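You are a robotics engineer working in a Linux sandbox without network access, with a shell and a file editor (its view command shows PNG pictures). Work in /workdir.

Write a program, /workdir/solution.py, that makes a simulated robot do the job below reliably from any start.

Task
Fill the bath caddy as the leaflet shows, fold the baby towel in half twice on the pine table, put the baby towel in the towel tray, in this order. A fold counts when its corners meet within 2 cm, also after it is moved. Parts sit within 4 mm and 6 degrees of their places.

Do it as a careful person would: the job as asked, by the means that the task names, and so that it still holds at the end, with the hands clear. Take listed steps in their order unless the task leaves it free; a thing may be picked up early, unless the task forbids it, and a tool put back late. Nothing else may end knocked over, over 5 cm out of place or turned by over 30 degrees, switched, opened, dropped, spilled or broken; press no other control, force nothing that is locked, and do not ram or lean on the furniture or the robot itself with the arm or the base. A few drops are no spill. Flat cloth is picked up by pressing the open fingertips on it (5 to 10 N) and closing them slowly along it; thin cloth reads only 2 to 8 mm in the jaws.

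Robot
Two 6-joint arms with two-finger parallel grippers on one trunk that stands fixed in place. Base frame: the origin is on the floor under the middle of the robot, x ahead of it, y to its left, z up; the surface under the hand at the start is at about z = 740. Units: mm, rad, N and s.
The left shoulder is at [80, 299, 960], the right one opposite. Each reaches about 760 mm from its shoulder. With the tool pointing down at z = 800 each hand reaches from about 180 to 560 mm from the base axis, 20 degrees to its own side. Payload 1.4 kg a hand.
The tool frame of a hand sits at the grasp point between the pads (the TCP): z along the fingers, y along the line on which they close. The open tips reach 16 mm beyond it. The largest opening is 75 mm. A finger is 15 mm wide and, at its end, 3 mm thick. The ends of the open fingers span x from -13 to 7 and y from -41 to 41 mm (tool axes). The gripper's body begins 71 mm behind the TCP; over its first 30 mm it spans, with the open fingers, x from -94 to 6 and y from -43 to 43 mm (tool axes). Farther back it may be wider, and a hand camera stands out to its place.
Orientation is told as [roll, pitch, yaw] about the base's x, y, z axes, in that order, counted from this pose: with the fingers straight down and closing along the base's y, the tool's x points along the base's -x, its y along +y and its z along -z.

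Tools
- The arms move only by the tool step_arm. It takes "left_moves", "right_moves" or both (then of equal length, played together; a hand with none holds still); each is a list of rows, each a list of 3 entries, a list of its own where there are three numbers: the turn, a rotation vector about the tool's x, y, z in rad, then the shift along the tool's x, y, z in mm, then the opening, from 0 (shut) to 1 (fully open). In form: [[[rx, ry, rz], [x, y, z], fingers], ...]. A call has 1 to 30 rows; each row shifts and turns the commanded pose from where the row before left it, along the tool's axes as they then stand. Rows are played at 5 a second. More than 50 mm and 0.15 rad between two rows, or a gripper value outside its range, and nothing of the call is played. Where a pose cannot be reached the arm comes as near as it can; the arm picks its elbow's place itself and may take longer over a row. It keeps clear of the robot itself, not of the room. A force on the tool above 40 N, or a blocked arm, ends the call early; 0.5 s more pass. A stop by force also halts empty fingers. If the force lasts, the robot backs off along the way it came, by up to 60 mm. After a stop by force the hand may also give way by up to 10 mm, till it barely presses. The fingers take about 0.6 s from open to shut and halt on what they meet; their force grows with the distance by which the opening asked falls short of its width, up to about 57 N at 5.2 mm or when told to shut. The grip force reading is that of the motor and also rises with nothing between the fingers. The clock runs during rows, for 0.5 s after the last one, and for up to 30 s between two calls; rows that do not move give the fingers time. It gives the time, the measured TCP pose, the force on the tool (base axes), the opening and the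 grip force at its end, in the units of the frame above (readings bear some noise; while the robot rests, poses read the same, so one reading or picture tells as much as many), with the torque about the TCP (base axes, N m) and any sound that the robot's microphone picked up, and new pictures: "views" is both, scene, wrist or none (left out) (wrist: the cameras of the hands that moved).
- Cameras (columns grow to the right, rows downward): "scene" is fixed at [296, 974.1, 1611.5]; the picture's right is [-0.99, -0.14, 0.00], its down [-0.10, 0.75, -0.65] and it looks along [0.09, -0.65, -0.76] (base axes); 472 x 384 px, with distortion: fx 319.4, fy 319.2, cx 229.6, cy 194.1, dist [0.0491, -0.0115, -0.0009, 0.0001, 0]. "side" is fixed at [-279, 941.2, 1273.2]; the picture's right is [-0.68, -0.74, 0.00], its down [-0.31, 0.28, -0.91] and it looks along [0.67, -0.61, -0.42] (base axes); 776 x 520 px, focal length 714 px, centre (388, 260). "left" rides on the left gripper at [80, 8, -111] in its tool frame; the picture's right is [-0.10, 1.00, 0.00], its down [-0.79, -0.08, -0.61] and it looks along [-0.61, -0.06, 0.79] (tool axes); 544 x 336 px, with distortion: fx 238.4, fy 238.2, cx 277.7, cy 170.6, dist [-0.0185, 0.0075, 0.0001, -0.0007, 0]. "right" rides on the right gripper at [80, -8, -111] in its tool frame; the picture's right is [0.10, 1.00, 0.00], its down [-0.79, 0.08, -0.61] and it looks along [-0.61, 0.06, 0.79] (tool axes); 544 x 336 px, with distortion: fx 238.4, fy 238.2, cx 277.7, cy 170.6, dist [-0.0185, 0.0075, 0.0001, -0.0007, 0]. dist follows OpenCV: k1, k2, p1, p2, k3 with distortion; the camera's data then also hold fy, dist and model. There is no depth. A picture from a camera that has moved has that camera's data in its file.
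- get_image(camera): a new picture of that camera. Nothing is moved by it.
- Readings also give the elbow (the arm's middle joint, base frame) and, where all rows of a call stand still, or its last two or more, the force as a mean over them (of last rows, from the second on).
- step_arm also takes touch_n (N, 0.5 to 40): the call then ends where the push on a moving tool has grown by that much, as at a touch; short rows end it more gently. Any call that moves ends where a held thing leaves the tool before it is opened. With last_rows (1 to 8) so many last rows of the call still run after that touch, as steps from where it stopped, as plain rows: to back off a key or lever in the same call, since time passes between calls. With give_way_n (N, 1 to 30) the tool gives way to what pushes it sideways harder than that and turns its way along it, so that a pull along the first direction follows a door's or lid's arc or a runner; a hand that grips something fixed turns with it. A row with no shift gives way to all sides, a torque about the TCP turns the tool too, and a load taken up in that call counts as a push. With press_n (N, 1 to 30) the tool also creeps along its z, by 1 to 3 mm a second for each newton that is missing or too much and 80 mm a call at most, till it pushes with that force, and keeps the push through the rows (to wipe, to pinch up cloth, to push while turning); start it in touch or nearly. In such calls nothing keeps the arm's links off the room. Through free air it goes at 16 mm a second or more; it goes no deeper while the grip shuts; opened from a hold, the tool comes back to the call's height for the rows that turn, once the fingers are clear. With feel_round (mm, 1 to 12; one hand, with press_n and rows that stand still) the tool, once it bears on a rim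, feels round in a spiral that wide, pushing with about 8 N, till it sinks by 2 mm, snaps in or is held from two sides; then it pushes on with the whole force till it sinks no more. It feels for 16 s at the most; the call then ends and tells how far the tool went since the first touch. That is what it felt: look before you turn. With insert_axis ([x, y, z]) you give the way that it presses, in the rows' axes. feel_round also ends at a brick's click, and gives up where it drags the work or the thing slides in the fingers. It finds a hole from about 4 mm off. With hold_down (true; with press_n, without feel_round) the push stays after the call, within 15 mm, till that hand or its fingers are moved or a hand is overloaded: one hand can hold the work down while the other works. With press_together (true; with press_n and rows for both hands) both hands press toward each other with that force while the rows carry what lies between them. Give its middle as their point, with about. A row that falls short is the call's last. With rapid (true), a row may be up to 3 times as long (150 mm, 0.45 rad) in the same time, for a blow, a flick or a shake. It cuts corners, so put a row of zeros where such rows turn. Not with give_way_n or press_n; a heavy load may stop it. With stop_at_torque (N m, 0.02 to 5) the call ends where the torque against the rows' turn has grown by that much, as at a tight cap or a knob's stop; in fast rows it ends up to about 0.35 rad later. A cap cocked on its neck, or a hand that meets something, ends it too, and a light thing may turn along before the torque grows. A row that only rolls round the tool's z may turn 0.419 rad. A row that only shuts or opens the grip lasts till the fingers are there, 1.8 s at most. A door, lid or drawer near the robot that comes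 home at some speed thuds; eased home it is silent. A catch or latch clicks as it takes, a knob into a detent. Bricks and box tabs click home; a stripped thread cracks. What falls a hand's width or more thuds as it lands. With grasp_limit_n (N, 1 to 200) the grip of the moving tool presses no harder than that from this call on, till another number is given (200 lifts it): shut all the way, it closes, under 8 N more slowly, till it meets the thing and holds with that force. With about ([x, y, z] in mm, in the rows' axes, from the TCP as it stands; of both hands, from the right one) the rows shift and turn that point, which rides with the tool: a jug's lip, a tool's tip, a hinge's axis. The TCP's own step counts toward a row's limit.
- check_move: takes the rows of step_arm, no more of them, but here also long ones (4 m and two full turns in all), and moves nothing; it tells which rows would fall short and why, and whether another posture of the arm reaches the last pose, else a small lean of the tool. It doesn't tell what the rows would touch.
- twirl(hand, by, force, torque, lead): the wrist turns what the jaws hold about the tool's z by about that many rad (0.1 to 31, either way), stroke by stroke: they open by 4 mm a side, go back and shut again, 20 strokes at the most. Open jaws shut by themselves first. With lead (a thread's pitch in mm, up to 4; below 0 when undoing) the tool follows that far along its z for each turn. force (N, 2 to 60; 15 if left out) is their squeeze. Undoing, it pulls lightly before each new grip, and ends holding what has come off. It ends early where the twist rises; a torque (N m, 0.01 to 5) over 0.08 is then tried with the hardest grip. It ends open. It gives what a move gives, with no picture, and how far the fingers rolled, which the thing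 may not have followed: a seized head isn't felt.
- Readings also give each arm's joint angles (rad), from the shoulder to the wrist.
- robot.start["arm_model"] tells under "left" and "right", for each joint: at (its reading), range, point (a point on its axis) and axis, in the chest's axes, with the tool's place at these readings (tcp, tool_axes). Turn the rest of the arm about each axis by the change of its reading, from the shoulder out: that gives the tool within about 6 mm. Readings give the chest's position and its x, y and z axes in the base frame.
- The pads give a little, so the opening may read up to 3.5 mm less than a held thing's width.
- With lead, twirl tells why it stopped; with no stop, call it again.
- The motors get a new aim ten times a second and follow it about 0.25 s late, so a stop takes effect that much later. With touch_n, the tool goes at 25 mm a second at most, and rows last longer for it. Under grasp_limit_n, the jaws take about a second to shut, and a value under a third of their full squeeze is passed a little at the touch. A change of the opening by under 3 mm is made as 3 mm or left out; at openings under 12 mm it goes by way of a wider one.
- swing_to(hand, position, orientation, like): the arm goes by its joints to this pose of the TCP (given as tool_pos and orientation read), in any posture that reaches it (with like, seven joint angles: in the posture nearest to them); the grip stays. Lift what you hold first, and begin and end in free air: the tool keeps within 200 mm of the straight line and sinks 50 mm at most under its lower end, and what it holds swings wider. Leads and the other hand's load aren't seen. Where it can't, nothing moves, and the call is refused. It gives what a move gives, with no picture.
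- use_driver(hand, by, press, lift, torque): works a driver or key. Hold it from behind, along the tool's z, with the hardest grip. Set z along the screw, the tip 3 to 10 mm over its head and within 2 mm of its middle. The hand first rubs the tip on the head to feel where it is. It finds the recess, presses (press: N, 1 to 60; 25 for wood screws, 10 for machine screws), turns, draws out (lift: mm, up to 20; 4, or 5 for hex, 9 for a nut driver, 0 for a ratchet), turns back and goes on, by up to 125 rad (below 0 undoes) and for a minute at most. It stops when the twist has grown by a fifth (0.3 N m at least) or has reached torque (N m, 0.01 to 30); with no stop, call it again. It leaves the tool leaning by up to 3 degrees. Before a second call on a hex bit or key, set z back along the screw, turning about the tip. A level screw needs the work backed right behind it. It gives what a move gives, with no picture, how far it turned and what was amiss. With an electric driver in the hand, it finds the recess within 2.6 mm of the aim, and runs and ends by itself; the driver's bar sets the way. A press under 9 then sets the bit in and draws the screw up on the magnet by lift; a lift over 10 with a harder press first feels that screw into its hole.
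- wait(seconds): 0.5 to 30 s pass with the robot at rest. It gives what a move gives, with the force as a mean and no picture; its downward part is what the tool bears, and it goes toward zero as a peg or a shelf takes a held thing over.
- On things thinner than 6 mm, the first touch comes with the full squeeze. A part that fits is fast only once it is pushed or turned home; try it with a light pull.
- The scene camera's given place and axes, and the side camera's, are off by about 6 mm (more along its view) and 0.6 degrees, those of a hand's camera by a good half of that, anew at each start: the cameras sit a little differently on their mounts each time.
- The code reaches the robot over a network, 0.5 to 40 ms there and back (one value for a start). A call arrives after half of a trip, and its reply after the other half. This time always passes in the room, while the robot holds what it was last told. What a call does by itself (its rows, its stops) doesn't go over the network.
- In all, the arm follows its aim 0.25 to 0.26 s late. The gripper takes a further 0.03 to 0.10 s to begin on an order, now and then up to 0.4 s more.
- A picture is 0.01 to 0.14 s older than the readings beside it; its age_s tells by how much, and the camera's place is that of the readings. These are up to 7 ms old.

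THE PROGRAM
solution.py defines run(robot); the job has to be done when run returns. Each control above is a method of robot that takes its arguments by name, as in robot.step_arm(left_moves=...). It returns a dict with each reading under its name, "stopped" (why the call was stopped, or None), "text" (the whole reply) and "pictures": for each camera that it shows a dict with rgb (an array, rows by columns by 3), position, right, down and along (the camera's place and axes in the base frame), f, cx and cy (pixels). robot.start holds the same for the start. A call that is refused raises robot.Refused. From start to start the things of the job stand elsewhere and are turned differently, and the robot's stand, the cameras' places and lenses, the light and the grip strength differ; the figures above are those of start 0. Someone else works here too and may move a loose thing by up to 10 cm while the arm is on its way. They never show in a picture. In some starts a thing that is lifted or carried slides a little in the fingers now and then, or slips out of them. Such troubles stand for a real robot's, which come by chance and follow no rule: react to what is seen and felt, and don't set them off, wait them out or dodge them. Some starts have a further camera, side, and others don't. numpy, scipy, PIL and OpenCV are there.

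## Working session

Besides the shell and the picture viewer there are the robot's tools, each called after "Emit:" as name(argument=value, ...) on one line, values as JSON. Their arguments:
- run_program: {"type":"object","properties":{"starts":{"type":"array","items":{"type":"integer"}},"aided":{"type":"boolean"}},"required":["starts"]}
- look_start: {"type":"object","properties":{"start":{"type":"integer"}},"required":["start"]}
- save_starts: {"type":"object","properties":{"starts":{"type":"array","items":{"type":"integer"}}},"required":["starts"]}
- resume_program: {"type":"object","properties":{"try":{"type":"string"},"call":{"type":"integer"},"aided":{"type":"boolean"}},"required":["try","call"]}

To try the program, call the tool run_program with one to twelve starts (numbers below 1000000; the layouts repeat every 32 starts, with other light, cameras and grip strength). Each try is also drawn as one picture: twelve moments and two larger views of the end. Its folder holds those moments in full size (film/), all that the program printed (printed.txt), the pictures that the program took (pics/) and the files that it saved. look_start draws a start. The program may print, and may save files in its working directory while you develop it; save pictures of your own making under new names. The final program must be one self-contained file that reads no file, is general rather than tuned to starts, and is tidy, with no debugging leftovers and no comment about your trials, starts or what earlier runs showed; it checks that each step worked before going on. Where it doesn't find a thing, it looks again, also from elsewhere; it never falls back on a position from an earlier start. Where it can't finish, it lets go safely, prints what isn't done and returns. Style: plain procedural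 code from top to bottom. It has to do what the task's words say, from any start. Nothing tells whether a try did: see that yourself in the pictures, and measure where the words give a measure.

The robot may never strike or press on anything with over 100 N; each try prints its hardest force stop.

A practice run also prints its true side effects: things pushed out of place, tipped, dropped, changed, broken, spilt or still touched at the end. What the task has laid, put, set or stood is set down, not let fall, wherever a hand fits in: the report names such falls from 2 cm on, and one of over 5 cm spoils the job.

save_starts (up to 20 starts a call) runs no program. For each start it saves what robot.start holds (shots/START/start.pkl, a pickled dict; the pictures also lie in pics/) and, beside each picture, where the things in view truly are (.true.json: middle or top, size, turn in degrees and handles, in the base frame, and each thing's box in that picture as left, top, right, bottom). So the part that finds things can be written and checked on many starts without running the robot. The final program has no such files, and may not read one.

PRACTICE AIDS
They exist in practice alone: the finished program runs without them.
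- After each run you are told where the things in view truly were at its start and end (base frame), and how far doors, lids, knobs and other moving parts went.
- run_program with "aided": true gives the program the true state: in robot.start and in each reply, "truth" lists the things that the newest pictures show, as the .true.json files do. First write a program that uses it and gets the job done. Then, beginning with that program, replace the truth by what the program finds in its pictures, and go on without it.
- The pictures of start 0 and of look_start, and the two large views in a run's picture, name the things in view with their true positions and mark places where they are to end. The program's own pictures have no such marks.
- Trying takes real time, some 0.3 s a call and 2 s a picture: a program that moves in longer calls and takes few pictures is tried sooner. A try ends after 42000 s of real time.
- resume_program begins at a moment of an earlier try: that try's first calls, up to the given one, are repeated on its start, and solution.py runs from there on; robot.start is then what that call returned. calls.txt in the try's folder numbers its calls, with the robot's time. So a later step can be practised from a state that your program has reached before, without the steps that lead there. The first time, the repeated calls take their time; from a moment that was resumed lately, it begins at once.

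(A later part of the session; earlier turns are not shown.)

```bash
cd /workdir && cat src/p7_towel.py
```

```text
# ---------------------------------------------------------- seeing the towel
# An edge's frame lies at its middle, with x into the cloth.

TOWEL_LENGTH, TOWEL_WIDTH = 338.0, 260.0
TOWEL_SHAPES = [(345, 260), (175, 266), (178, 138)]
TRAY_PARTS = [(block(228, 188, (0, 18, 4), (28, 18, 0)), "sky")]
TRAY_SOLID = (0, 0, 114, 94, 18, 0, 28)


def with_tray(world):
    return gather(bodies(world) + [(world.tray, [TRAY_SOLID])])


def patch_box(views, colour, height):
    """The frame and the size of the least rectangle round the largest patch of a colour on a level, or None."""
    centre = np.array([450.0, -50.0])
    charts = [from_above(view, colour_map(view, colour), centre, (800, 1200), TABLE + height, 2.0) for view in views]
    share = sum(chart * seen for chart, seen in charts) / (sum(seen for _, seen in charts) + 0.01)
    rims = cv2.findContours(cv2.morphologyEx(np.uint8(share > 0.4), cv2.MORPH_OPEN, np.ones((3, 3))), cv2.RETR_EXTERNAL, cv2.CHAIN_APPROX_NONE)[0]
    rims = [rim for rim in rims if cv2.contourArea(rim) > 2000]
    if not rims:
        return None
    rim = max(rims, key=cv2.contourArea)
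    R = rot_z(wrap(np.radians(cv2.minAreaRect(rim)[2]), np.pi / 2))
    points = (centre + 2 * rim[:, 0] - np.array(share.shape[::-1]) + 1) @ R[:2, :2]
    return (R @ np.r_[(points.min(0) + points.max(0)) / 2, TABLE], R), np.ptp(points, axis=0) + 2


def edge_of(frame, size, quarter, height):
    """An edge of a rectangle and its half length: the near, right, far or left one for quarter 0 to 3."""
    R = frame[1] @ rot_z(quarter * np.pi / 2)
    return (frame[0] - R[:, 0] * size[quarter % 2] / 2 + height * UP, R), size[1 - quarter % 2] / 2


def cloth_ends(view, spots, outward, search, screens):
    """How far out from each spot the picture shows the cloth to end, and where it shows that plainly."""
    offsets = np.arange(-search - 6, search + 6.01, 0.5)
    points = spots[:, None] + offsets[:, None] * outward
    pixels = project(view, points).reshape(*points.shape[:2], 2)
    seen = in_sight(view, pixels) & ~screened(view.p, points.reshape(-1, 3), screens).reshape(points.shape[:2])
    cloth, unseen = np.cumsum(sample(colour_map(view, "purple"), pixels), 1), np.cumsum(~seen, 1)
    drop = (2 * cloth[:, 12:-12] - cloth[:, :-24] - cloth[:, 24:]) / 12 * (unseen[:, 24:] == unseen[:, :-24])
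    return offsets[12 + drop.argmax(1)], drop.max(1) > 0.6


def see_edge(views, edge, half, screens, search=35):
    """An edge of the towel and its half length, as pictures show it and the two edges beside it; None if they don't."""
    for reach in (search, 12):
        lines = [(np.array([[0, y, 0] for y in np.linspace(15 - half, half - 15, 24)]), np.array([-1, 0, 0]))]
        lines += [(np.array([[x, side * half, 0] for x in range(15, 100, 7)]), np.array([0, side, 0])) for side in (1, -1)]
        rows = []
        for (spots, outward), view in product(lines, views):
            found, plain = cloth_ends(view, placed(spots, edge), edge[1] @ outward, reach, screens)
            rows += [[*outward[:2], abs(outward[1]), np.cross(spot, outward)[2] * 1e-3, gap] for spot, gap in zip(spots[plain], found[plain])]
        rows = np.reshape(rows, (-1, 5))
        if (rows[:, 2] == 0).sum() < 6 or (rows[:, 2] == 1).sum() < 4:
            return None
        step = robust_step(rows[:, :4], -rows[:, 4], reach / 6, np.diag(1 / np.square([40, 40, 5, 100])), np.zeros(4))[0]
        edge, half = compose(edge, (np.r_[step[:2], 0], rot_z(step[3] * 1e-3))), half + step[2]
    return edge, half


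def corner_offset(view, edge, side, screens):
    """How far the corner on one side of a long edge lies from where that edge has it, by one picture alone."""
    lines = [([[0, side * y, 0] for y in range(55, 121, 5)], [-1, 0, 0]), ([[x, side * TOWEL_WIDTH / 2, 0] for x in range(7, 50, 3)], [0, side, 0])]
    ends = [(edge[1] @ outward, *cloth_ends(view, placed(np.array(spots, float), edge), edge[1] @ outward, 14, screens)) for spots, outward in lines]
    return sum((outward * np.median(found[plain]) for outward, found, plain in ends if plain.sum() > 3), np.zeros(3))


def hover_at(arm, world, point):
    """Go to high above a point, with the camera on the table ahead."""
    lean = np.interp(np.linalg.norm(point[:2] - shoulder(arm)[:2]), [260, 390, 450, 510], [-0.08, 0.14, 0.28, 0.48])
    R = rot_z(heading(arm, point)) @ rot_y(-lean) @ tool_axes(-heading(arm, point))
    follow((arm, travel(arm, world, (np.r_[point[:2], 990], R))), rest=2)


def view_table(arm, world, place):
    hover_at(arm, world, np.array(place, float))
    return look(arm)


def see_towel(world):
    """The towel's outline in pictures from both hands, and how often that shows it to be folded (None: crumpled)."""
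    views = []
    for places in ([(250, 270), (250, -160)], [(390, 200), (390, -90)], [(300, 420), (330, -330)]):
        views += [view_table(arm, world, place) for arm, place in zip(world.arms, places)]
        box = patch_box(views, "purple", 8)
        if box and len(views) > 2:
            folds = [k for k, shape in enumerate(TOWEL_SHAPES) if np.abs(box[1] - shape).max() < 28]
            return Record(views=views, frame=box[0], size=box[1], folds=folds[0] if folds else None)
    raise Trouble("the towel was not found")


def towel_edge(world, towel, quarter):
    height = (3, 7, 14)[towel.folds]
    found = see_edge(towel.views, *edge_of(*patch_box(towel.views, "purple", height), quarter, height), with_tray(world))
    if found is None:
        raise Trouble("the towel's edge was not seen")
    return found


def tray_in(view, world):
    """Find the tray in a picture, where it was or where its colour is. Its frame has x along its long sides."""
    guesses = [world.tray] if world.tray else []
    box = patch_box([view], "sky", 28)
    if box and np.abs(np.sort(box[1])[::-1] - np.multiply(TRAY_SOLID[2:4], 2)).max() < 20:
        (p, R), size = box
        guesses.append((p, rot_z(wrap(yaw_of(R) + (size[0] < size[1]) * np.pi / 2, np.pi))))
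    fits = [fit_outline([view], TRAY_PARTS, pose, freedom(pose, [10, 10, 3], [10, 10, 60]), None, (12, 8, 5, 3, 2, 2)) for pose in guesses]
    (p, R), share, count = max(fits, key=lambda fit: fit[1] * fit[2], default=((None, None), 0, 0))
    if share < 0.55 or count < 60:
        return None
    world.tray = levelled((np.r_[p[:2], TABLE], R))
    return world.tray


def see_tray(arm, world):
    for place in [(330, -250), (400, -330), (400, -150), (270, -400), (480, -280)]:
        tray = tray_in(view_table(arm, world, place), world)
        if tray:
            return tray
    raise Trouble("the towel tray was not found")


# --------------------------------------------------------- handling the towel
# An edge is taken between one finger on the cloth and one on the table beside it.
# The hand is placed by a point of its own, most often the pinch between the tips.

PINCH = np.array([1.0, 0.0, 12.0])
TILTS = np.arange(-0.7, 0.71, 0.05)


def cloth_pose(arm, solids, point, inward, scoop, aside, opening=None):
    """The tool's pose for a pinch at a point, with the jaws closing along inward, and how awkward it is. The tips tilt
    to the left by aside, and inward as nearly by scoop as reach and solids allow. With an opening, the inner tip
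    is over the point and the lower one on the table."""
    across = np.cross(UP, inward)
    sense = np.sign(across[0] if abs(across[0]) > 0.7 else -arm.side * across[1])
    upright = rot(aside * inward) @ tool_axes(np.arctan2(sense * across[1], sense * across[0]))
    best = Record(cost=np.inf, pose=None)
    for dislike, ahead in sorted((16 * (ahead - scoop) ** 2, ahead) for ahead in ([scoop] if opening else TILTS)):
        if dislike > best.cost:
            break
        R = rot(-ahead * across) @ upright
        p = point - R @ PINCH
        if opening:
            tips = [R @ [1, side * (opening / 2 + 1.5), 16] for side in (-sense, sense)]
            p = np.r_[(point - tips[0])[:2], TABLE + 1 - min(tips[0][2], tips[1][2])]
        q = motors_for(arm, p, R)
        if slack(q) > 0.06:
            body = arm_spheres(arm, q, hand_spheres(opening) if opening else PALM)
            gap = min(clearance(body, solids), lowest(body[-len(PALM) - 3:]) - TABLE - 15)
            cost = dislike + (max(1.05 - elbow_bend(arm, q), 0) / 0.3) ** 2 + max(2 - gap, 0) ** 2
            best = Record(cost=cost, pose=(p, R)) if cost < best.cost else best
    return best


def beside(world, arm, pose):
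    """The solids in the way of one arm while the other holds a pose, if any."""
    spheres = [] if pose is None else arm_spheres(arm, motors_for(arm, *pose), PALM) + [0, 0, 0, 40]
    return gather(bodies(world) + [((np.array([x, y, z]), np.eye(3)), [(0, 0, r, r, r, -r, r)]) for x, y, z, r in spheres])


def glide(arms, paths, step=18.0, **options):
    """Take each arm's pinch straight through the poses of its path, all arms in step."""
    ways, postures = [[tool_pose(arm), *path] for arm, path in zip(arms, paths)], [[] for _ in arms]
    for k in range(1, len(ways[0])):
        count = max(len(line(arm, way[k - 1], way[k], step, PINCH)) for arm, way in zip(arms, ways))
        for arm, way, run in zip(arms, ways, postures):
            run += line(arm, way[k - 1], way[k], step, PINCH, count)
    reply = follow(*zip(arms, postures), **options)
    if max(np.abs(run[-1] - arm.q).max() for arm, run in zip(arms, postures)) > 0.15:
        for arm in arms:
            regain_command(arm, reply)
        raise Trouble("the arms fell short of their goal")


def set_jaws(arms, opening):
    """Go to an opening at once. A halt because the cloth moves in the jaws does no harm."""
    for _ in range(2):
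        try:
            return play([(arm, [arm.command] * 2, [opening / 75] * 2) for arm in arms], grasp_limit_n=200)
        except Trouble as trouble:
            print("While working the jaws: %s" % trouble)


def lifted(arm, pose, height):
    """A pose above another, leaning outward as far as the arm needs for that."""
    p, R = pose[0] + height * UP, pose[1]
    turns = [rot(-lean * rot_z(heading(arm, p))[:, 1]) @ R for lean in np.arange(0, 0.6, 0.03)]
    return p, next((turned for turned in turns if reaches(arm, p, turned, 0.03)), R)


def hover_over(arms, world, poses, opening):
    """Bring the open hands over poses; two hands come from the sides."""
    for arm, (p, R) in list(zip(arms, poses))[::-1]:
        arm.grip = opening / 75
        wide = lifted(arm, (p + [10, 50 * arm.side, 0], R), 140) if len(arms) > 1 else lifted(arm, (p, R), 70)
        follow((arm, travel(arm, world, wide)), rest=2)
    if len(arms) > 1:
        glide(arms, [[lifted(arm, pose, height) for height in (130, 70)] for arm, pose in zip(arms, poses)], step=25, rest=2)


def press_on(arms, poses, depth, inside=np.zeros(3)):
    """From above, press the fingertips on the cloth. Gives the poses that the hands then strive for.
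    Close to the tray they come down further inside, and make room by going outward."""
    stops = [(inside, 45), (inside, 19), (0, 19), (0, 10)] if inside.any() else [(0, 10)]
    glide(arms, [[lifted(arm, (p + aside, R), height) for aside, height in stops] for arm, (p, R) in zip(arms, poses)], step=10, learn=0.6)
    pressed = [(p - depth * (UP + 0.3 * rot_z(heading(arm, p))[:, 0]), R) for arm, (p, R) in zip(arms, poses)]
    try:
        glide(arms, [[pose] for pose in pressed], step=6, learn=0)
    except Trouble as trouble:
        print("While pressing on the towel: %s" % trouble)
        pressed = [((p + pose[0]) / 2, R) for (p, R), pose in zip(pressed, poses)]
        glide(arms, [[pose] for pose in pressed], step=6, learn=0)
    if any(miss(arm, *pose, PINCH)[2] < -12 for arm, pose in zip(arms, poses)):
        raise Trouble("a finger came down on something")
    return pressed


def shut_from_outside(arm, pose, way, opening):
    """Shut the jaws while the hand goes a way inward, so that the inner finger doesn't drag the top layer."""
    commands = with_leads(arm, line(arm, pose, (pose[0] + way, pose[1]), 1, count=4))[0]
    grips = [width / 75 * (width > 12) for width in np.linspace(opening, 0, 5)[1:]]
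    try:
        play([(arm, commands + commands[-1:], grips + [0])], grasp_limit_n=200)
    except Trouble as trouble:
        print("While working the jaws: %s" % trouble)
        set_jaws([arm], 0)


def release(arms, opening):
    """Let the cloth go and rise from it."""
    set_jaws(arms, opening)
    for height, step in ((30, 10), (50, 25)):
        glide(arms, [[lifted(arm, tool_pose(arm), height)] for arm in arms], step=step, learn=0)


def hand_poses(world, hold, frame, knot):
    """The poses of the holding hands at a knot (x, y, height, scoop) of a frame whose x points into the cloth
    as it lay, and their cost. At height 0 the open fingers stand on the cloth."""
    (x, y, height, scoop), poses, cost = knot, [], 0
    for arm, aside, offset in zip(hold.arms, hold.asides, hold.offsets):
        point = np.r_[(placed(np.array([x, y + arm.side * (hold.taut if height else hold.apart) / 2, 0]), frame) + offset)[:2], TABLE + height]
        way = cloth_pose(arm, beside(world, hold.arms[0], poses[0] if poses else None), point, frame[1][:, 0], scoop, aside,
                         None if height else hold.opening)
        poses, cost = poses + [way.pose], cost + way.cost
    return poses, cost


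def reachable_poses(world, hold, frame, knot):
    poses, cost = hand_poses(world, hold, frame, knot)
    if np.isinf(cost):
        raise Trouble("the towel is out of reach")
    return poses


def plan_hold(world, arms, grip, stops):
    """A grip with its arms, its cost, and for each arm the sideways tilt that best suits all stops (frame, knot).
    That tilt stays the same till the release, or the hand would twist the cloth."""
    hold = Record(**vars(grip), arms=arms, asides=[], offsets=[np.zeros(3)] * len(arms), cost=np.inf)
    for count, arm in enumerate(arms):
        chosen, hold.cost = hold.asides[:count], np.inf
        for dislike, aside in sorted((grip.upright * (aside + arm.side * grip.splay) ** 2, aside) for aside in TILTS):
            if dislike < hold.cost:
                trial = Record(**{**vars(hold), "asides": chosen + [aside]})
                cost = dislike + sum(hand_poses(world, trial, *stop)[1] for stop in stops)
                hold.cost, hold.asides = min((hold.cost, hold.asides), (cost, trial.asides))
        if np.isinf(hold.cost):
            break
    return hold


def stand_back(world, busy):
    for arm in world.arms:
        if all(arm is not other for other in busy):
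            hover_at(arm, world, shoulder(arm) + [190, 60 * arm.side, 0])


def take_edge(world, hold, found):
    """Look at an edge of the towel from close by and grip it. Gives its frame."""
    if np.isinf(hold.cost):
        raise Trouble("the towel is out of reach")
    stand_back(world, hold.arms)
    hover_over(hold.arms, world, reachable_poses(world, hold, found[0], hold.start), hold.opening)
    views = [look(arm) for arm in hold.arms]
    close = see_edge(views, *found, with_tray(world), 20)
    if close is None or np.linalg.norm(close[0][0] - found[0][0]) > 15:
        raise Trouble("the towel is not where it was")
    if hold.apart:
        hold.offsets = [corner_offset(view, close[0], arm.side, with_tray(world)) for arm, view in zip(hold.arms, views)]
    else:
        tray_in(views[0], world)
    poses, inward = reachable_poses(world, hold, close[0], hold.start), close[0][1][:, 0]
    fingers = finger_spheres(hold.opening)
    gap = clearance(np.c_[placed(fingers[:, :3], poses[-1]), fingers[:, 3]], gather([(world.tray, [TRAY_SOLID])]))
    pressed = press_on(hold.arms, poses, hold.depth, np.clip(8 - gap, 0, 24) * inward)
    if hold.advance:
        shut_from_outside(hold.arms[0], pressed[0], hold.advance * inward, hold.opening)
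    else:
        set_jaws(hold.arms, 0)
    if any(not hold.least < arm.width < hold.least + 9 for arm in hold.arms):
        raise Trouble("the towel's edge was not caught")
    return close[0]


def carry(world, hold, frame, knots):
    """Take the held edge through knots of a frame. Gives the level way by which it stays behind the last one."""
    paths = list(zip(*(reachable_poses(world, hold, frame, knot) for knot in knots)))
    glide(hold.arms, paths, learn=0)
    if any(arm.width < 0.6 * hold.least for arm in hold.arms):
        raise Trouble("the towel slipped out of the fingers")
    return np.mean([miss(arm, *path[-1], PINCH) for arm, path in zip(hold.arms, paths)], 0) * [1, 1, 0]


# ---------------------------------------------------------- folding the towel
# The first fold leaves the top layer a little to the left, because the second
# fold takes more cloth from its outer layer than from its inner one.

SINGLE = Record(opening=36.0, start=(24, 0, 0, 0.1), depth=9.0, advance=0, least=1.2, upright=12, splay=0.15, apart=237.0, taut=253.0)
DOUBLE = Record(opening=44.0, start=(33, 0, 0, 0.25), depth=9.0, advance=17, least=3.0, upright=50, splay=0, apart=0, taut=0)
FOURFOLD = Record(opening=56.0, start=(38, 0, 0, 0.3), depth=9.0, advance=20, least=6.0, upright=20, splay=0, apart=0, taut=0)
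STAGGER = 10.0
HEM = 27.0
SHORTFALL = 7.0
SQUARED = -51.0
CLEAR_OF_TRUNK = 230.0


def slide_out(world, towel, distance):
    """Press the open fingertips on the flat towel's far end and draw it away from the robot."""
    frame = compose(towel.frame, (np.array([towel.size[0] / 2 - 75, 18, 0]), rot_z(np.pi / 2)))
    ends = [(frame, (0, 0, 0, 0)), ((frame[0] + [distance, 0, 0], frame[1]), (0, 0, 0, 0))]
    flat = Record(**{**vars(SINGLE), "apart": 0.0, "splay": 0.0})
    hold = min((plan_hold(world, [arm], flat, ends) for arm in world.arms), key=lambda hold: hold.cost)
    if np.isinf(hold.cost):
        raise Trouble("the towel is out of reach")
    start, end = (reachable_poses(world, hold, *stop) for stop in ends)
    stand_back(world, hold.arms)
    hover_over(hold.arms, world, start, hold.opening)
    press_on(hold.arms, start, 6)
    glide(hold.arms, [[(end[0][0] - 6 * UP, end[0][1])]], step=8, learn=0)
    release(hold.arms, hold.opening)


def room_for(frame, solids, xs, y):
    """The least gap between the solids and a line on the table, along a frame's x."""
    return clearance(np.c_[placed(np.array([[x, y, 5] for x in xs], float), frame), np.zeros(len(xs))], solids)


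def free_place(world, nearest):
    """A frame for the first fold's line, close to the nearest one possible, with room for the cloth and for a finger at its right."""
    solids = with_tray(world)
    rims = [(range(-20, 180, 10), 130 + STAGGER, 14), (range(-20, 180, 10), -130, 10), (range(65, 110, 10), -130, 36)]

    def crowding(shift):
        frame = compose(nearest, (np.r_[shift, 0], np.eye(3)))
        lacks = [max(wanted - room_for(frame, solids, xs, y), 0) for xs, y, wanted in rims]
        return np.square(lacks) @ [1, 1, 0.4] + np.square(shift) @ [0.02, 0.01]
    return compose(nearest, (np.r_[min(product(range(0, 71, 10), range(-60, 61, 3)), key=crowding), 0], np.eye(3)))


def turned_back(frame):
    return frame[0], frame[1] @ rot_z(np.pi)


def fold_away(world, towel):
    """The first fold: both hands take the near edge, draw the towel flat and lay that edge on the far one."""
    found = towel_edge(world, towel, 0)
    p, R = found[0]
    slant = SINGLE.apart / 2 * abs(R[1, 0])
    if p[0] - slant < CLEAR_OF_TRUNK:
        return slide_out(world, towel, CLEAR_OF_TRUNK + 25 - p[0] + slant)
    fold = free_place(world, (np.r_[(p + (np.clip(p[0] - 15, 270, 310) + slant - p[0]) * R[:, 0])[:2], TABLE], R))
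    far = compose(fold, (np.array([TOWEL_LENGTH / 2, 0, 3]), np.eye(3)))
    draw = [(max(CLEAR_OF_TRUNK + slant - fold[0][0], -65), 0, 25, 0), (-65, 0, 166, 0)]
    lay = [(x, STAGGER, height, 0) for x, height in ((-169, 158), (-72, 88), (-HEM - 3, 43))]
    hold = plan_hold(world, world.arms, SINGLE, [(found[0], SINGLE.start), (fold, draw[0]), (fold, draw[1]), (far, lay[-1])])
    edge = take_edge(world, hold, found)
    held = np.mean([placed(placed(PINCH, tool_pose(arm)), invert(edge))[0] for arm in hold.arms])
    carry(world, hold, edge, [(held, 0, 20, 0.05)])
    carry(world, hold, fold, draw)
    seen = see_edge([look(arm) for arm in hold.arms], turned_back(far), TOWEL_WIDTH / 2, with_tray(world), 45)
    far = turned_back(seen[0]) if seen else far
    behind = carry(world, hold, far, lay[:2])
    hold.offsets = [behind + corner_offset(look(arm), turned_back(far), -arm.side, with_tray(world)) for arm in hold.arms]
    carry(world, hold, far, lay[2:])
    release(hold.arms, 52)


def fold_aside(world, towel):
    """The second fold: one hand takes the middle of the right edge and lays it on the left one.
    The hand has to stay upright for that, so the right one may first draw the towel its way."""
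    edge, half = found = towel_edge(world, towel, 1)
    solids, ways = with_tray(world), []
    room = room_for((edge[0], edge[1] @ rot_z(np.pi / 2)), solids, range(-30, 31, 10), 0)
    grip = Record(**{**vars(DOUBLE), "start": (33, 0, 0, np.interp(room, [25, 36], [0.05, 0.25]))})
    for arm, draw in [(world.arms[0], 0)] + [(world.arms[1], draw) for draw in range(0, 151, 30)]:
        left = compose(edge, (np.array([TOWEL_WIDTH + STAGGER - draw, 0, 0]), np.eye(3)))
        if draw and room_for((left[0], left[1] @ rot_z(np.pi / 2)), solids, range(-90, 91, 10), TOWEL_WIDTH / 2 + 6) < 38:
            break
        hold = plan_hold(world, [arm], grip, [(edge, grip.start), (left, (-HEM - 5, 0, 52, -0.15))])
        ways.append((hold.cost + (draw / 150) ** 2, hold, draw, left))
    _, hold, draw, left = min(ways, key=lambda way: way[0])
    carry(world, hold, take_edge(world, hold, found), [(10, 0, 12, 0.25), (96 - draw - min(draw, 40), 0, 105, 0), (125 - draw, 0, 118, 0)])
    longer = 0
    for search, x, height in ((45, -60, 90), (14, -HEM, 52)):
        seen = see_edge([look(hold.arms[0])], turned_back(left), half, solids, search)
        left, longer = (turned_back(seen[0]), np.clip(seen[1] - half, -6, 6)) if seen else (left, longer)
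        scoop = reachable_poses(world, hold, left, (-HEM, 0, 52, -0.15))[0][1][:, 2] @ left[1][:, 0]
        hold.offsets = [carry(world, hold, left, [(x - 5 + 20 * scoop, -longer - SHORTFALL, height, -0.15)])]
    release(hold.arms, 52)


def put_in_tray(world, towel):
    """Take the folded towel by its back and draw it over the rim into the tray."""
    arm, across = world.arms[1], (np.zeros(3), rot_z(np.pi / 2))
    tray, found = compose(see_tray(arm, world), across), towel_edge(world, towel, 1)
    way = [(150, 0, 70, 0.3), (100, 0, 80, 0.3), (40, 0, 76, 0.3), (-25, 0, 52, 0.3), (-62, 0, 24, 0.2)]
    hold = plan_hold(world, [arm], FOURFOLD, [(found[0], FOURFOLD.start), (tray, way[0]), (tray, way[-1])])
    carry(world, hold, take_edge(world, hold, found), [(-15, 0, 22, 0.3)])
    carry(world, hold, tray, way[:2])
    seen = tray_in(look(arm), world)
    carry(world, hold, compose(seen, across) if seen else tray, way[2:])
    release([arm], arm.width + 22)


def see_in_tray(arm, world):
    """From above, how far to the left of the tray's middle the towel's back lies; None if the towel isn't in there."""
    arm.grip = 0.0
    view = view_table(arm, world, (world.tray[0] - 65 * rot_z(heading(arm, world.tray[0]))[:, 0])[:2])
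    tray, box = tray_in(view, world), patch_box([view], "purple", 22)
    if tray is None or box is None or np.abs(placed(box[0][0], invert(tray))[:2] / [40, 45]).max() > 1:
        return None
    y = placed(box[0][0], invert(tray))[1] - 66
    found, plain = cloth_ends(view, placed(np.array([[x, y, 18] for x in range(-10, 61, 5)]), tray), -tray[1][:, 1], 25, None)
    return y - (np.median(found[plain]) if plain.any() else 0)


def stroke_top(arm, world, back, height):
    """The top layer falls behind on its way over the rim. Stroke it forward, with the layers under it against the tray's wall."""
    frame = compose(world.tray, (np.zeros(3), rot_z(np.pi / 2)))
    knots = [(x, -25, height, 0) for x in (back + 9, SQUARED + 28)]
    hold = plan_hold(world, [arm], FOURFOLD, [(frame, knot) for knot in knots])
    first, last = (reachable_poses(world, hold, frame, knot)[0] for knot in knots)
    hover_over([arm], world, [first], 0)
    glide([arm], [[lifted(arm, first, 16)]], step=10, learn=0.6)
    glide([arm], [[first]], step=4, learn=0)
    glide([arm], [[last]], step=5, learn=0)
    release([arm], 0)
```

```bash
cd /workdir && cat dev/common.py dev/spyt.py dev/tail_t.py dev/spy.py dev/tail_x.py dev/build.sh
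```

```text
import pickle,time,sys,json
sys.path.insert(0,'/workdir/tmp')
np.set_printoptions(precision=1,suppress=True,linewidth=220)
_f=open('log.txt','w')
def P(*a): print(*a,file=_f,flush=True)
def TR(robot,cam='scene'):
    r=robot.get_image(camera=cam);return {t['name']:t for t in r['truth']}
def save_state(robot,L,Rt,extra=None):
    pickle.dump(([{k:v for k,v in vars(a).items() if k!='robot'} for a in(L,Rt)],extra),open('state.pkl','wb'))
def load_state(robot,path):
    d,extra=pickle.load(open(path,'rb'));[x.setdefault('tilt',np.eye(3)) for x in d];return Record(robot=robot,**d[0]),Record(robot=robot,**d[1]),extra
def setup(robot):
    L,Rt=new_arm(robot,'left'),new_arm(robot,'right')
    swing(Rt,motors_for(Rt,[300,-330,1000],tool_axes(0,.1)))
    cad=find_caddy(L);cad=calibrate(L,cad,[100,100,300],8)
    swing(L,motors_for(L,[200,600,1000],tool_axes(1.1,0)))
    c2=calibrate(Rt,cad,[.5,.5,2],7)
    swing(Rt,motors_for(Rt,[300,-330,1000],tool_axes(0,.1)))
    return L,Rt,cad
def corners(robot,cam='side'):
    t=TR(robot,cam)['baby towel'];return np.array(t['own_corners'],float)
def jac(arm):
    p,R,points,axes=chain(arm,arm.q);return np.vstack([np.cross(axes,p-points).T,axes.T])
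class Cap(BaseException): pass
class Counted:
    cap=1e9
    def __init__(s,r,n=0): s.r=r;s.n=n;s.start=r.start;s.Refused=r.Refused;s.arms=None;s.extra=None
    def __getattr__(s,k):
        f=getattr(s.r,k)
        def g(**kw):
            if s.n>s.cap: raise Cap()
            s.n+=1;s.last=f(**kw);return s.last
        return g
def mark(robot):
    pickle.dump(([{k:v for k,v in vars(a).items() if k!='robot'} for a in robot.arms],Record(**{k:v for k,v in vars(robot.extra).items() if k!='arms'})),open('state%d.pkl'%robot.n,'wb'));return robot.n
def resume(robot,run,n):
    import os
    robot=Counted(robot,n);f='/workdir/runs/%s/state%d.pkl'%(run,n)
    L,Rt,robot.extra=load_state(robot,f if os.path.exists(f) else '/workdir/runs/%s/state.pkl'%run);robot.arms=[L,Rt];return robot,L,Rt

# ---- dev logging for the towel
import functools,traceback
G=Record(robot=None,truth=[],last=None)
def spy(name,after=None,before=None):
    f=globals()[name]
    @functools.wraps(f)
    def g(*a,**k):
        if before: before(*a,**k)
        r=f(*a,**k)
        if after: after(r,*a,**k)
        return r
    globals()[name]=g
def pack(v):
    d={k:x for k,x in vars(v).items() if k in('rgb','hidden','p','R','focal','centre','dist','tool','angles')};d['rgb']=cv2.imencode('.png',v.rgb)[1];d['hidden']=cv2.imencode('.png',v.hidden.astype(np.uint8))[1];return d
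def _look(r,arm):
    G.truth=G.robot.last.get('truth',[]);r.n=G.robot.n
    if G.keep: pickle.dump((pack(r),G.truth),open('v%d.pkl'%r.n,'wb'))
G.keep=False
spy('look',_look)
def tw(T): return next((t for t in T if t['name']=='baby towel'),None)
def snap(tag,cam=None):
    T=G.robot.get_image(camera=cam or ('side' if 'side' in G.robot.start['pictures'] or G.side else 'scene'))['truth'];t=tw(T) or tw(G.robot.get_image(camera='scene')['truth'])
    G.T={x['name']:x for x in T}
    if t is None: P('SNAP',tag,'unseen');return
    c=np.array(t['own_corners'],float);G.c=c;G.t=t
    P('SNAP',tag,mark(G.robot),c.ravel().astype(int),t['top_z'],t.get('lies_open'));return c
G.side=False
def _edge(r,views,edge,half,*a):
    t=tw(G.truth)
    if r is None or t is None: P(' EDGE',G.robot.n,None if r is None else (r[0][0],r[1]));return
    (p,R),h=r;c=placed(np.array(t['own_corners'],float),invert((p,R)))
    P(' EDGE',G.robot.n,p[:2],'yaw %.1f half %.1f'%(np.degrees(wrap(yaw_of(R),np.pi/2)),h),'moved',placed(p,invert(edge))[:2],'true',[(k,int(round(x[0])),int(round(x[1]))) for k,x in enumerate(c) if abs(x[0])<50])
spy('see_edge',_edge)
spy('see_towel',lambda r,*a:P(' BOX',G.robot.n,r.frame[0][:2],'%.1f'%np.degrees(yaw_of(r.frame[1])),r.size,r.folds))
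def _tray(r,*a):
    t=next((t for t in G.truth if t['name']=='towel tray'),None)
    if t and 'top' not in t: P(t);t['top']=t['centre']
    if t and not hasattr(G,'tray0'): G.tray0=np.array(t['top'],float)
    P('TRAY',G.robot.n,r[0][:2],'yaw %.1f'%np.degrees(yaw_of(r[1])),t and (r[0][:2]-t['top'][:2],round(np.degrees(wrap(yaw_of(r[1])-np.radians(t['yaw']+90),np.pi)),1)))
spy('tray_in',lambda r,*a:_tray(r) if r else P('TRAY none',G.robot.n))
def _press(r,arms,poses,d): G.press=[(a.hand[0],-miss(a,*p,PINCH),p[1][:2,2]*100) for a,p in zip(arms,poses)]
spy('press_on',lambda r,arms,poses,d,inside=0:(_press(r,arms,poses,d),np.any(inside) and P('TUCK',np.linalg.norm(inside))))
def _take(r,world,hold,*a): P(' GRIP',G.robot.n,[a.width for a in hold.arms],np.round(hold.asides,2).tolist(),hold.arms[0].hand[0],'s%.2f'%hold.start[3],'d%s'%sys._getframe(2).f_locals.get('draw','') if len(hold.arms)==1 else '','c%.1f'%hold.cost,G.press);snap('grip')
spy('take_edge',_take)
spy('release',None,lambda arms,o:P(' pre',mark(G.robot)))
def _glide(r,arms,paths,**k): G.last=[(a.hand[0],a.width,-miss(a,*path[-1],PINCH),path[-1][1][:2,2]*100) for a,path in zip(arms,paths)]
spy('glide',_glide)
def _carry(r,*a,**k): P(' CARRY',G.robot.n,G.last);snap('carry')
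G.quiet=False
spy('carry',lambda r,*a,**k:None if G.quiet else _carry(r))
spy('free_place',lambda r,w,n:P(' lane',r[0][:2],placed(r[0],invert(n))[:2]))
spy('regain_command',None,lambda arm,reply:P('REGAIN',G.robot.n,arm.hand,reply['stopped'],(arm.command-arm.q)*1e3))
def rel(tag):
    c=snap(tag);e=c[0]-c[3] if tag=='flat' else None
    P('REL',tag,((c[:3]-c[3])[:,:2]).ravel().astype(int) if tag!='fold1' else np.r_[(c[0]-c[3])[:2],(c[1]-c[2])[:2]].astype(int),'z',(c[:,2]-740).astype(int),'max %.0f'%(max(np.linalg.norm((a-b)[:2]) for a in c for b in c) if tag!='fold1' else max(np.linalg.norm((c[0]-c[3])[:2]),np.linalg.norm((c[1]-c[2])[:2]))))
def true_world(robot,cad):
    T=robot.get_image(camera='scene')['truth'];things=leaflet_parts();N={'soap':'baby soap','duck':'little duck','thermometer':'bath thermometer','hairbrush':'baby hairbrush'}
    divs=[t for t in T if t['name']=='caddy divider'];D={t['name']:t for t in T}
    for th in things:
        t=(divs.pop() if divs else None) if 'divider' in th.name else D.get(N.get(th.name,th.name))
        if t:
            R=rot_z(np.radians(t['yaw']));th.pose=(np.array([*t['centre'][:2],t['foot_top_z'][0]],float)-(R[:,0]*3 if 'brush' in th.name else 0),R)
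    return Record(caddy=cad,things=things,leaflet=None,stands={t.name:(t.pose,[t.stand]) for t in things if t.stand and t.pose},doubted=False,tray=None)
def auto(robot,table):
    p=np.r_[robot.start['left_tool_pos'],robot.start['right_tool_pos']];best=None
    for run,n in table:
        r,L,Rt=resume(robot,run,n);d=np.linalg.norm(np.r_[forward(as_drawn(L),L.q)[0],forward(as_drawn(Rt),Rt.q)[0]]-p)
        if best is None or d<best[0]: best=(d,r,L,Rt,run,n)
    P('resumed',round(best[0],1),best[4:]);G.robot=best[1];G.side=True
    try: G.robot.get_image(camera='side')
    except Exception: G.side=False
    G.robot.extra.arms=list(best[2:4]);G.keep=True
    return best[1:4]
def in_tray(tag):
    T=G.robot.get_image(camera='scene')['truth'];trs=[x for x in T if x['name']=='towel tray'] or [G.T.get('towel tray')];tr=trs[0];t=G.t
    if tr is None: return P('notray')
    at=np.array(tr.get('top') or tr['centre'],float);yaw=tr['yaw']+90
    F=(at,rot_z(wrap(np.radians(yaw),np.pi)));b=placed(np.array(t['corners'],float),invert(F));c=placed(G.c,invert(F))
    P('TRAYFIT',tag,'box',b[:,:2].min(0).astype(int),b[:,:2].max(0).astype(int),'centre',placed(np.array(t['centre']),invert(F)).astype(int),'rel',(c[:3]-c[3])[:,:2].astype(int).ravel(),'tray moved',(at-G.tray0)[:2],'' if 'top' in tr else trs)
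def towel_stage(world):
    for k in range(5):
        towel=see_towel(world)
        if towel.folds is None: P('MESS');break
        P('STAGE',towel.folds,mark(G.robot))
        try:
            [fold_away,fold_aside,put_in_tray][towel.folds](world,towel)
            rel(['fold1','fold2','tray'][towel.folds])
            if towel.folds==2: in_tray('end');finish(world);break
        except Trouble as e:
            P('TROUBLE',G.robot.n,e);snap('trouble');release([a for a in world.arms if a.grip==0] or world.arms,40);snap('after')
def finish(world):
    arm=world.arms[1];P('INTRAY',mark(G.robot))
    for height in (24,21,18,None):
        back=see_in_tray(arm,world);P('ENDS',G.robot.n,np.round([back or 0],1))
        if back is None or back>SQUARED or height is None: break
        stroke_top(arm,world,back,height);P(' stroke',G.stroke);rel('jog');in_tray('jog')
spy('release',None,lambda *a:setattr(G,'stroke',G.last))
spy('corner_offset',lambda r,view,edge,side,s:tw(G.truth) and P(' CORNER',G.robot.n,r[:2],min((((np.array(c)-placed(np.array([0,side*130,0]),edge)-r)[:2]) for c in tw(G.truth)['own_corners']),key=np.linalg.norm)))
def variant(table):
    f='/workdir/tmp/variant.txt';k=int(open(f).read());open(f,'w').write(str(k+1));P('VARIANT',table[k%len(table)]);return table[k%len(table)]
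def run(robot):
    robot=Counted(robot);G.robot=robot;L,Rt,cad=setup(robot);robot.arms=[L,Rt];robot.cap=420
    world=robot.extra=true_world(robot,cad);world.arms=[L,Rt];G.keep=True
    try:
        snap('flat');see_tray(Rt,world);towel_stage(world)
    except Exception: P(traceback.format_exc()[-400:])
    except Cap: P('Error: CAP')

# ---- dev logging by wrapping
import functools,traceback
NAMES={'first divider':'caddy divider','second divider':'caddy divider','soap':'baby soap','duck':'little duck','thermometer':'bath thermometer','hairbrush':'baby hairbrush'}
G=Record(robot=None,truth=[],world=None,pic=0)
def true_of(thing,near=None):
    c=[t for t in G.truth if t['name']==NAMES.get(thing.name,thing.name)]
    if not c: return None
    return min(c,key=lambda t:np.linalg.norm(np.array(t['centre'])-near)) if near is not None else c[0]
def centre_of(thing):
    pts=np.vstack([p for p,_ in thing.parts]);c=pts.max(0)/2+(0.5 if 'jar' in thing.name else -.5 if 'brush' in thing.name else .2 if 'divider' in thing.name else 0)
    return c*[0,0,1]+([3,0,0] if 'brush' in thing.name else 0)
def err(thing,pose):
    if pose is None: return 'None'
    c=placed(centre_of(thing),pose);t=true_of(thing,c)
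    if t is None: return 'notruth'
    e=c-t['centre'];s='e%.0f,%.0f,%.0f'%tuple(e)
    if thing.alike<3: s+=' y%.0f'%np.degrees(wrap(yaw_of(pose[1])-np.radians(t['yaw']),2*np.pi/thing.alike))
    return s+' t%.0f/%s'%(np.degrees(np.arccos(min(pose[1][2,2],1))),t.get('tilt'))
def in_caddy_true(thing):
    c=[t for t in G.truth if t['name']=='bath caddy']
    if not c: return 'nocaddy'
    c=c[0];cp=(np.array([*c['centre'][:2],740.]),rot_z(np.radians(c['yaw'])));pl=place_of(cp,thing);w=placed(centre_of(thing),pl);t=true_of(thing,w)
    if t is None: return 'unseen'
    return 'TRUE off %s yaw %.0f tilt %s'%((t['centre']-w)@cp[1],np.degrees(wrap(np.radians(t['yaw']-c['yaw']),2*np.pi/thing.alike)) if thing.alike<3 else 0,t.get('tilt'))
def spy(name,after=None,before=None):
    f=globals()[name]
    @functools.wraps(f)
    def g(*a,**k):
        if before: before(*a,**k)
        r=f(*a,**k)
        if after: after(r,*a,**k)
        return r
    globals()[name]=g
LASTFIT=[]
def _look(r,arm):
    G.truth=G.robot.last.get('truth',[]);G.view=r;r.n=G.robot.n
    if KEEP: pickle.dump((pack(r),G.truth),open('v%d.pkl'%r.n,'wb'))
KEEP=True
def pack(v):
    d={k:x for k,x in vars(v).items() if k in('rgb','hidden','p','R','focal','centre','dist','tool','angles')};d['rgb']=cv2.imencode('.png',v.rgb)[1];d['hidden']=cv2.imencode('.png',v.hidden.astype(np.uint8))[1];return d
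spy('look',_look)
spy('fit_outline',lambda r,*a,**k:LASTFIT.append('s%.2f n%d'%r[1:]))
spy('fit_caddy',lambda r,*a,**k:LASTFIT.append('cs%.2f n%d'%r[1:3]))
V=1
def _refit(r,views,world,thing,*a):
    if thing is G.thing or r<.3: P('  refit',G.robot.n,thing.name,'%.2f'%r,LASTFIT[-1],err(thing,thing.pose))
G.thing=None
spy('refit',_refit)
spy('see_in_hand',lambda r,view,world,thing,grasp,held:P('  SLID' if r[1] else '  hand',G.robot.n,LASTFIT[-2:],err(thing,compose(view.tool,r[0])),'d',r[0][0]-held[0],rot_vector(r[0][1]@held[1].T)*1e3,'w',G.robot.arms[0].width),lambda *a:LASTFIT.clear())
spy('likeliest_error',lambda r,ray,misses,rim:P('  AIM',r,len(misses)) if misses else None)
def _sb(arm,p,R,about,depth): G.m0=miss(arm,p,R,about)
spy('sink',lambda r,arm,p,R,about,depth:P('  SINK',G.robot.n,'h %.1f'%(depth-1+r[2]),'miss',G.m0,'at',r[:2],'end',-miss(arm,p,R,about)[:2]),_sb)
spy('see_caddy',lambda r,view,world,caddy,*a:P('  caddy',LASTFIT[-1],(r[0]-caddy[0],rot_vector(r[1]@caddy[1].T)*1e3)))
spy('move',lambda r,arm,p,R,back=None,**k:P('  move',G.robot.n,r) if back is not None and np.linalg.norm(r)>2 else None)
def _nm(r,arm,world,thing):
    m,pl=r;G.thing=m;P('PLAN',G.robot.n,m.name,'final' if pl.final else pl.goal[0],'c%.0f'%pl.cost,pl.grasp.key[:2],'l%.1f'%LEANS[pl.grasp.key[2]],m.pose[0])
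spy('next_move',_nm)
spy('pick_up',lambda r,arm,world,thing,grasp:P(' picked',G.robot.n,r is not None,'w',arm.width,LASTFIT[-1:],None if r is None else (placed(thing.pose[0],invert(tool_pose(arm)))-r[0])))
spy('let_go',None,lambda arm,world,thing,grasp:P(' letgo',G.robot.n,'z %.1f'%(thing.pose[0][2]-744),G.robot.last.get(arm.hand+'_force')))
spy('sits_right',lambda r,views,world,thing:P(' SITS' if len(views)==1 else ' FINAL',G.robot.n,thing.name,r,LASTFIT[-1],None if thing.pose is None else (placed(centre_of(thing),compose(invert(world.caddy),thing.pose))-thing.place-centre_of(thing),round(np.degrees(wrap(yaw_of(thing.pose[1])-yaw_of(world.caddy[1])))),'t%.0f'%np.degrees(np.arccos(min(thing.pose[1][2,2],1)))),in_caddy_true(thing)))
def _survey(r,arm,world):
    G.truth=G.robot.get_image(camera='scene').get('truth',[])
    P('survey',G.robot.n,[(t.name[:5],err(t,t.pose)) for t in world.things if not t.placed],world.leaflet[0])
spy('survey',_survey)
spy('fill_in',None,lambda arm,world,thing:P('==',thing.name,'mark',mark(G.robot)))
def started(robot):
    import os,glob
    G.robot=robot
def auto_resume(robot):
    """find the state file of the resumed moment from RESUME table"""
    import glob,os
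    p=np.array(robot.start['left_tool_pos']);best=None
    for run,n in RESUME:
        r,L,Rt=resume(robot,run,n);d=np.linalg.norm(forward(as_drawn(L),L.q)[0]-p)
        if best is None or d<best[0]: best=(d,r,L,Rt,run,n)
    P('resumed',best[0],best[4:]);G.robot=best[1]
    for a in best[2:4]: a.robot=best[1]
    return best[1:4]
_follow=follow
def follow(*tracks,**k):
    r=_follow(*tracks,**k);arm,ps=tracks[0]
    if arm.hand=='left' and G.thing is not None:
        e=forward(arm,ps[-1]+arm.offsets)[0]-tool_pose(arm)[0]
        if k.get('settle'): print(json.dumps([G.robot.n,list(ps[-1]),list(ps[-5]),list(arm.q),list(arm.command),list(gear_angles(arm)),list(e)]),file=_g,flush=True)
    return r
_g=open('land.txt','w')

spy('recover',None,lambda arm,world:P('RECOVER',G.robot.n,G.thing.name,str(sys.exc_info()[1])[:90],tool_pose(arm)[0],[(t['centre'],t.get('tilt'),t.get('yaw')) for t in G.robot.get_image(camera='scene').get('truth',[]) if t['name']==NAMES.get(G.thing.name,G.thing.name)]))

spy('regain_command',None,lambda arm,reply:P('REGAIN',G.robot.n,arm.hand,reply['stopped'],(arm.command-arm.q)*1e3))
def run(robot):
    robot=Counted(robot);G.robot=robot;L,Rt,cad=setup(robot);robot.arms=[L,Rt];robot.cap=1050
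    world=robot.extra=Record(caddy=cad,things=leaflet_parts(),leaflet=None,stands={},doubted=True)
    try:
        for t in world.things:
            try: fill_in(L,world,t)
            except Exception: P(traceback.format_exc()[-400:])
        if all(t.placed for t in world.things):
            try: fill_caddy(L,world)
            except Exception: P(traceback.format_exc()[-400:])
    except Cap: P('Error: CAP')
    robot.cap=1e9
    G.truth=robot.get_image(camera='scene').get('truth',[])
    for t in world.things: P('END',t.name,t.placed,in_caddy_true(t))
    swing(L,motors_for(L,[300,330,1000],tool_axes(0,.1)));P('mark',mark(robot))
#!/bin/bash
# build.sh [tail files...] : concatenates src parts and dev tails into solution.py
cd /workdir; cat src/p*.py "$@" > solution.py; python3 -c "import ast;ast.parse(open('/workdir/solution.py').read())"; cat src/p*.py > dev/lib.py
```

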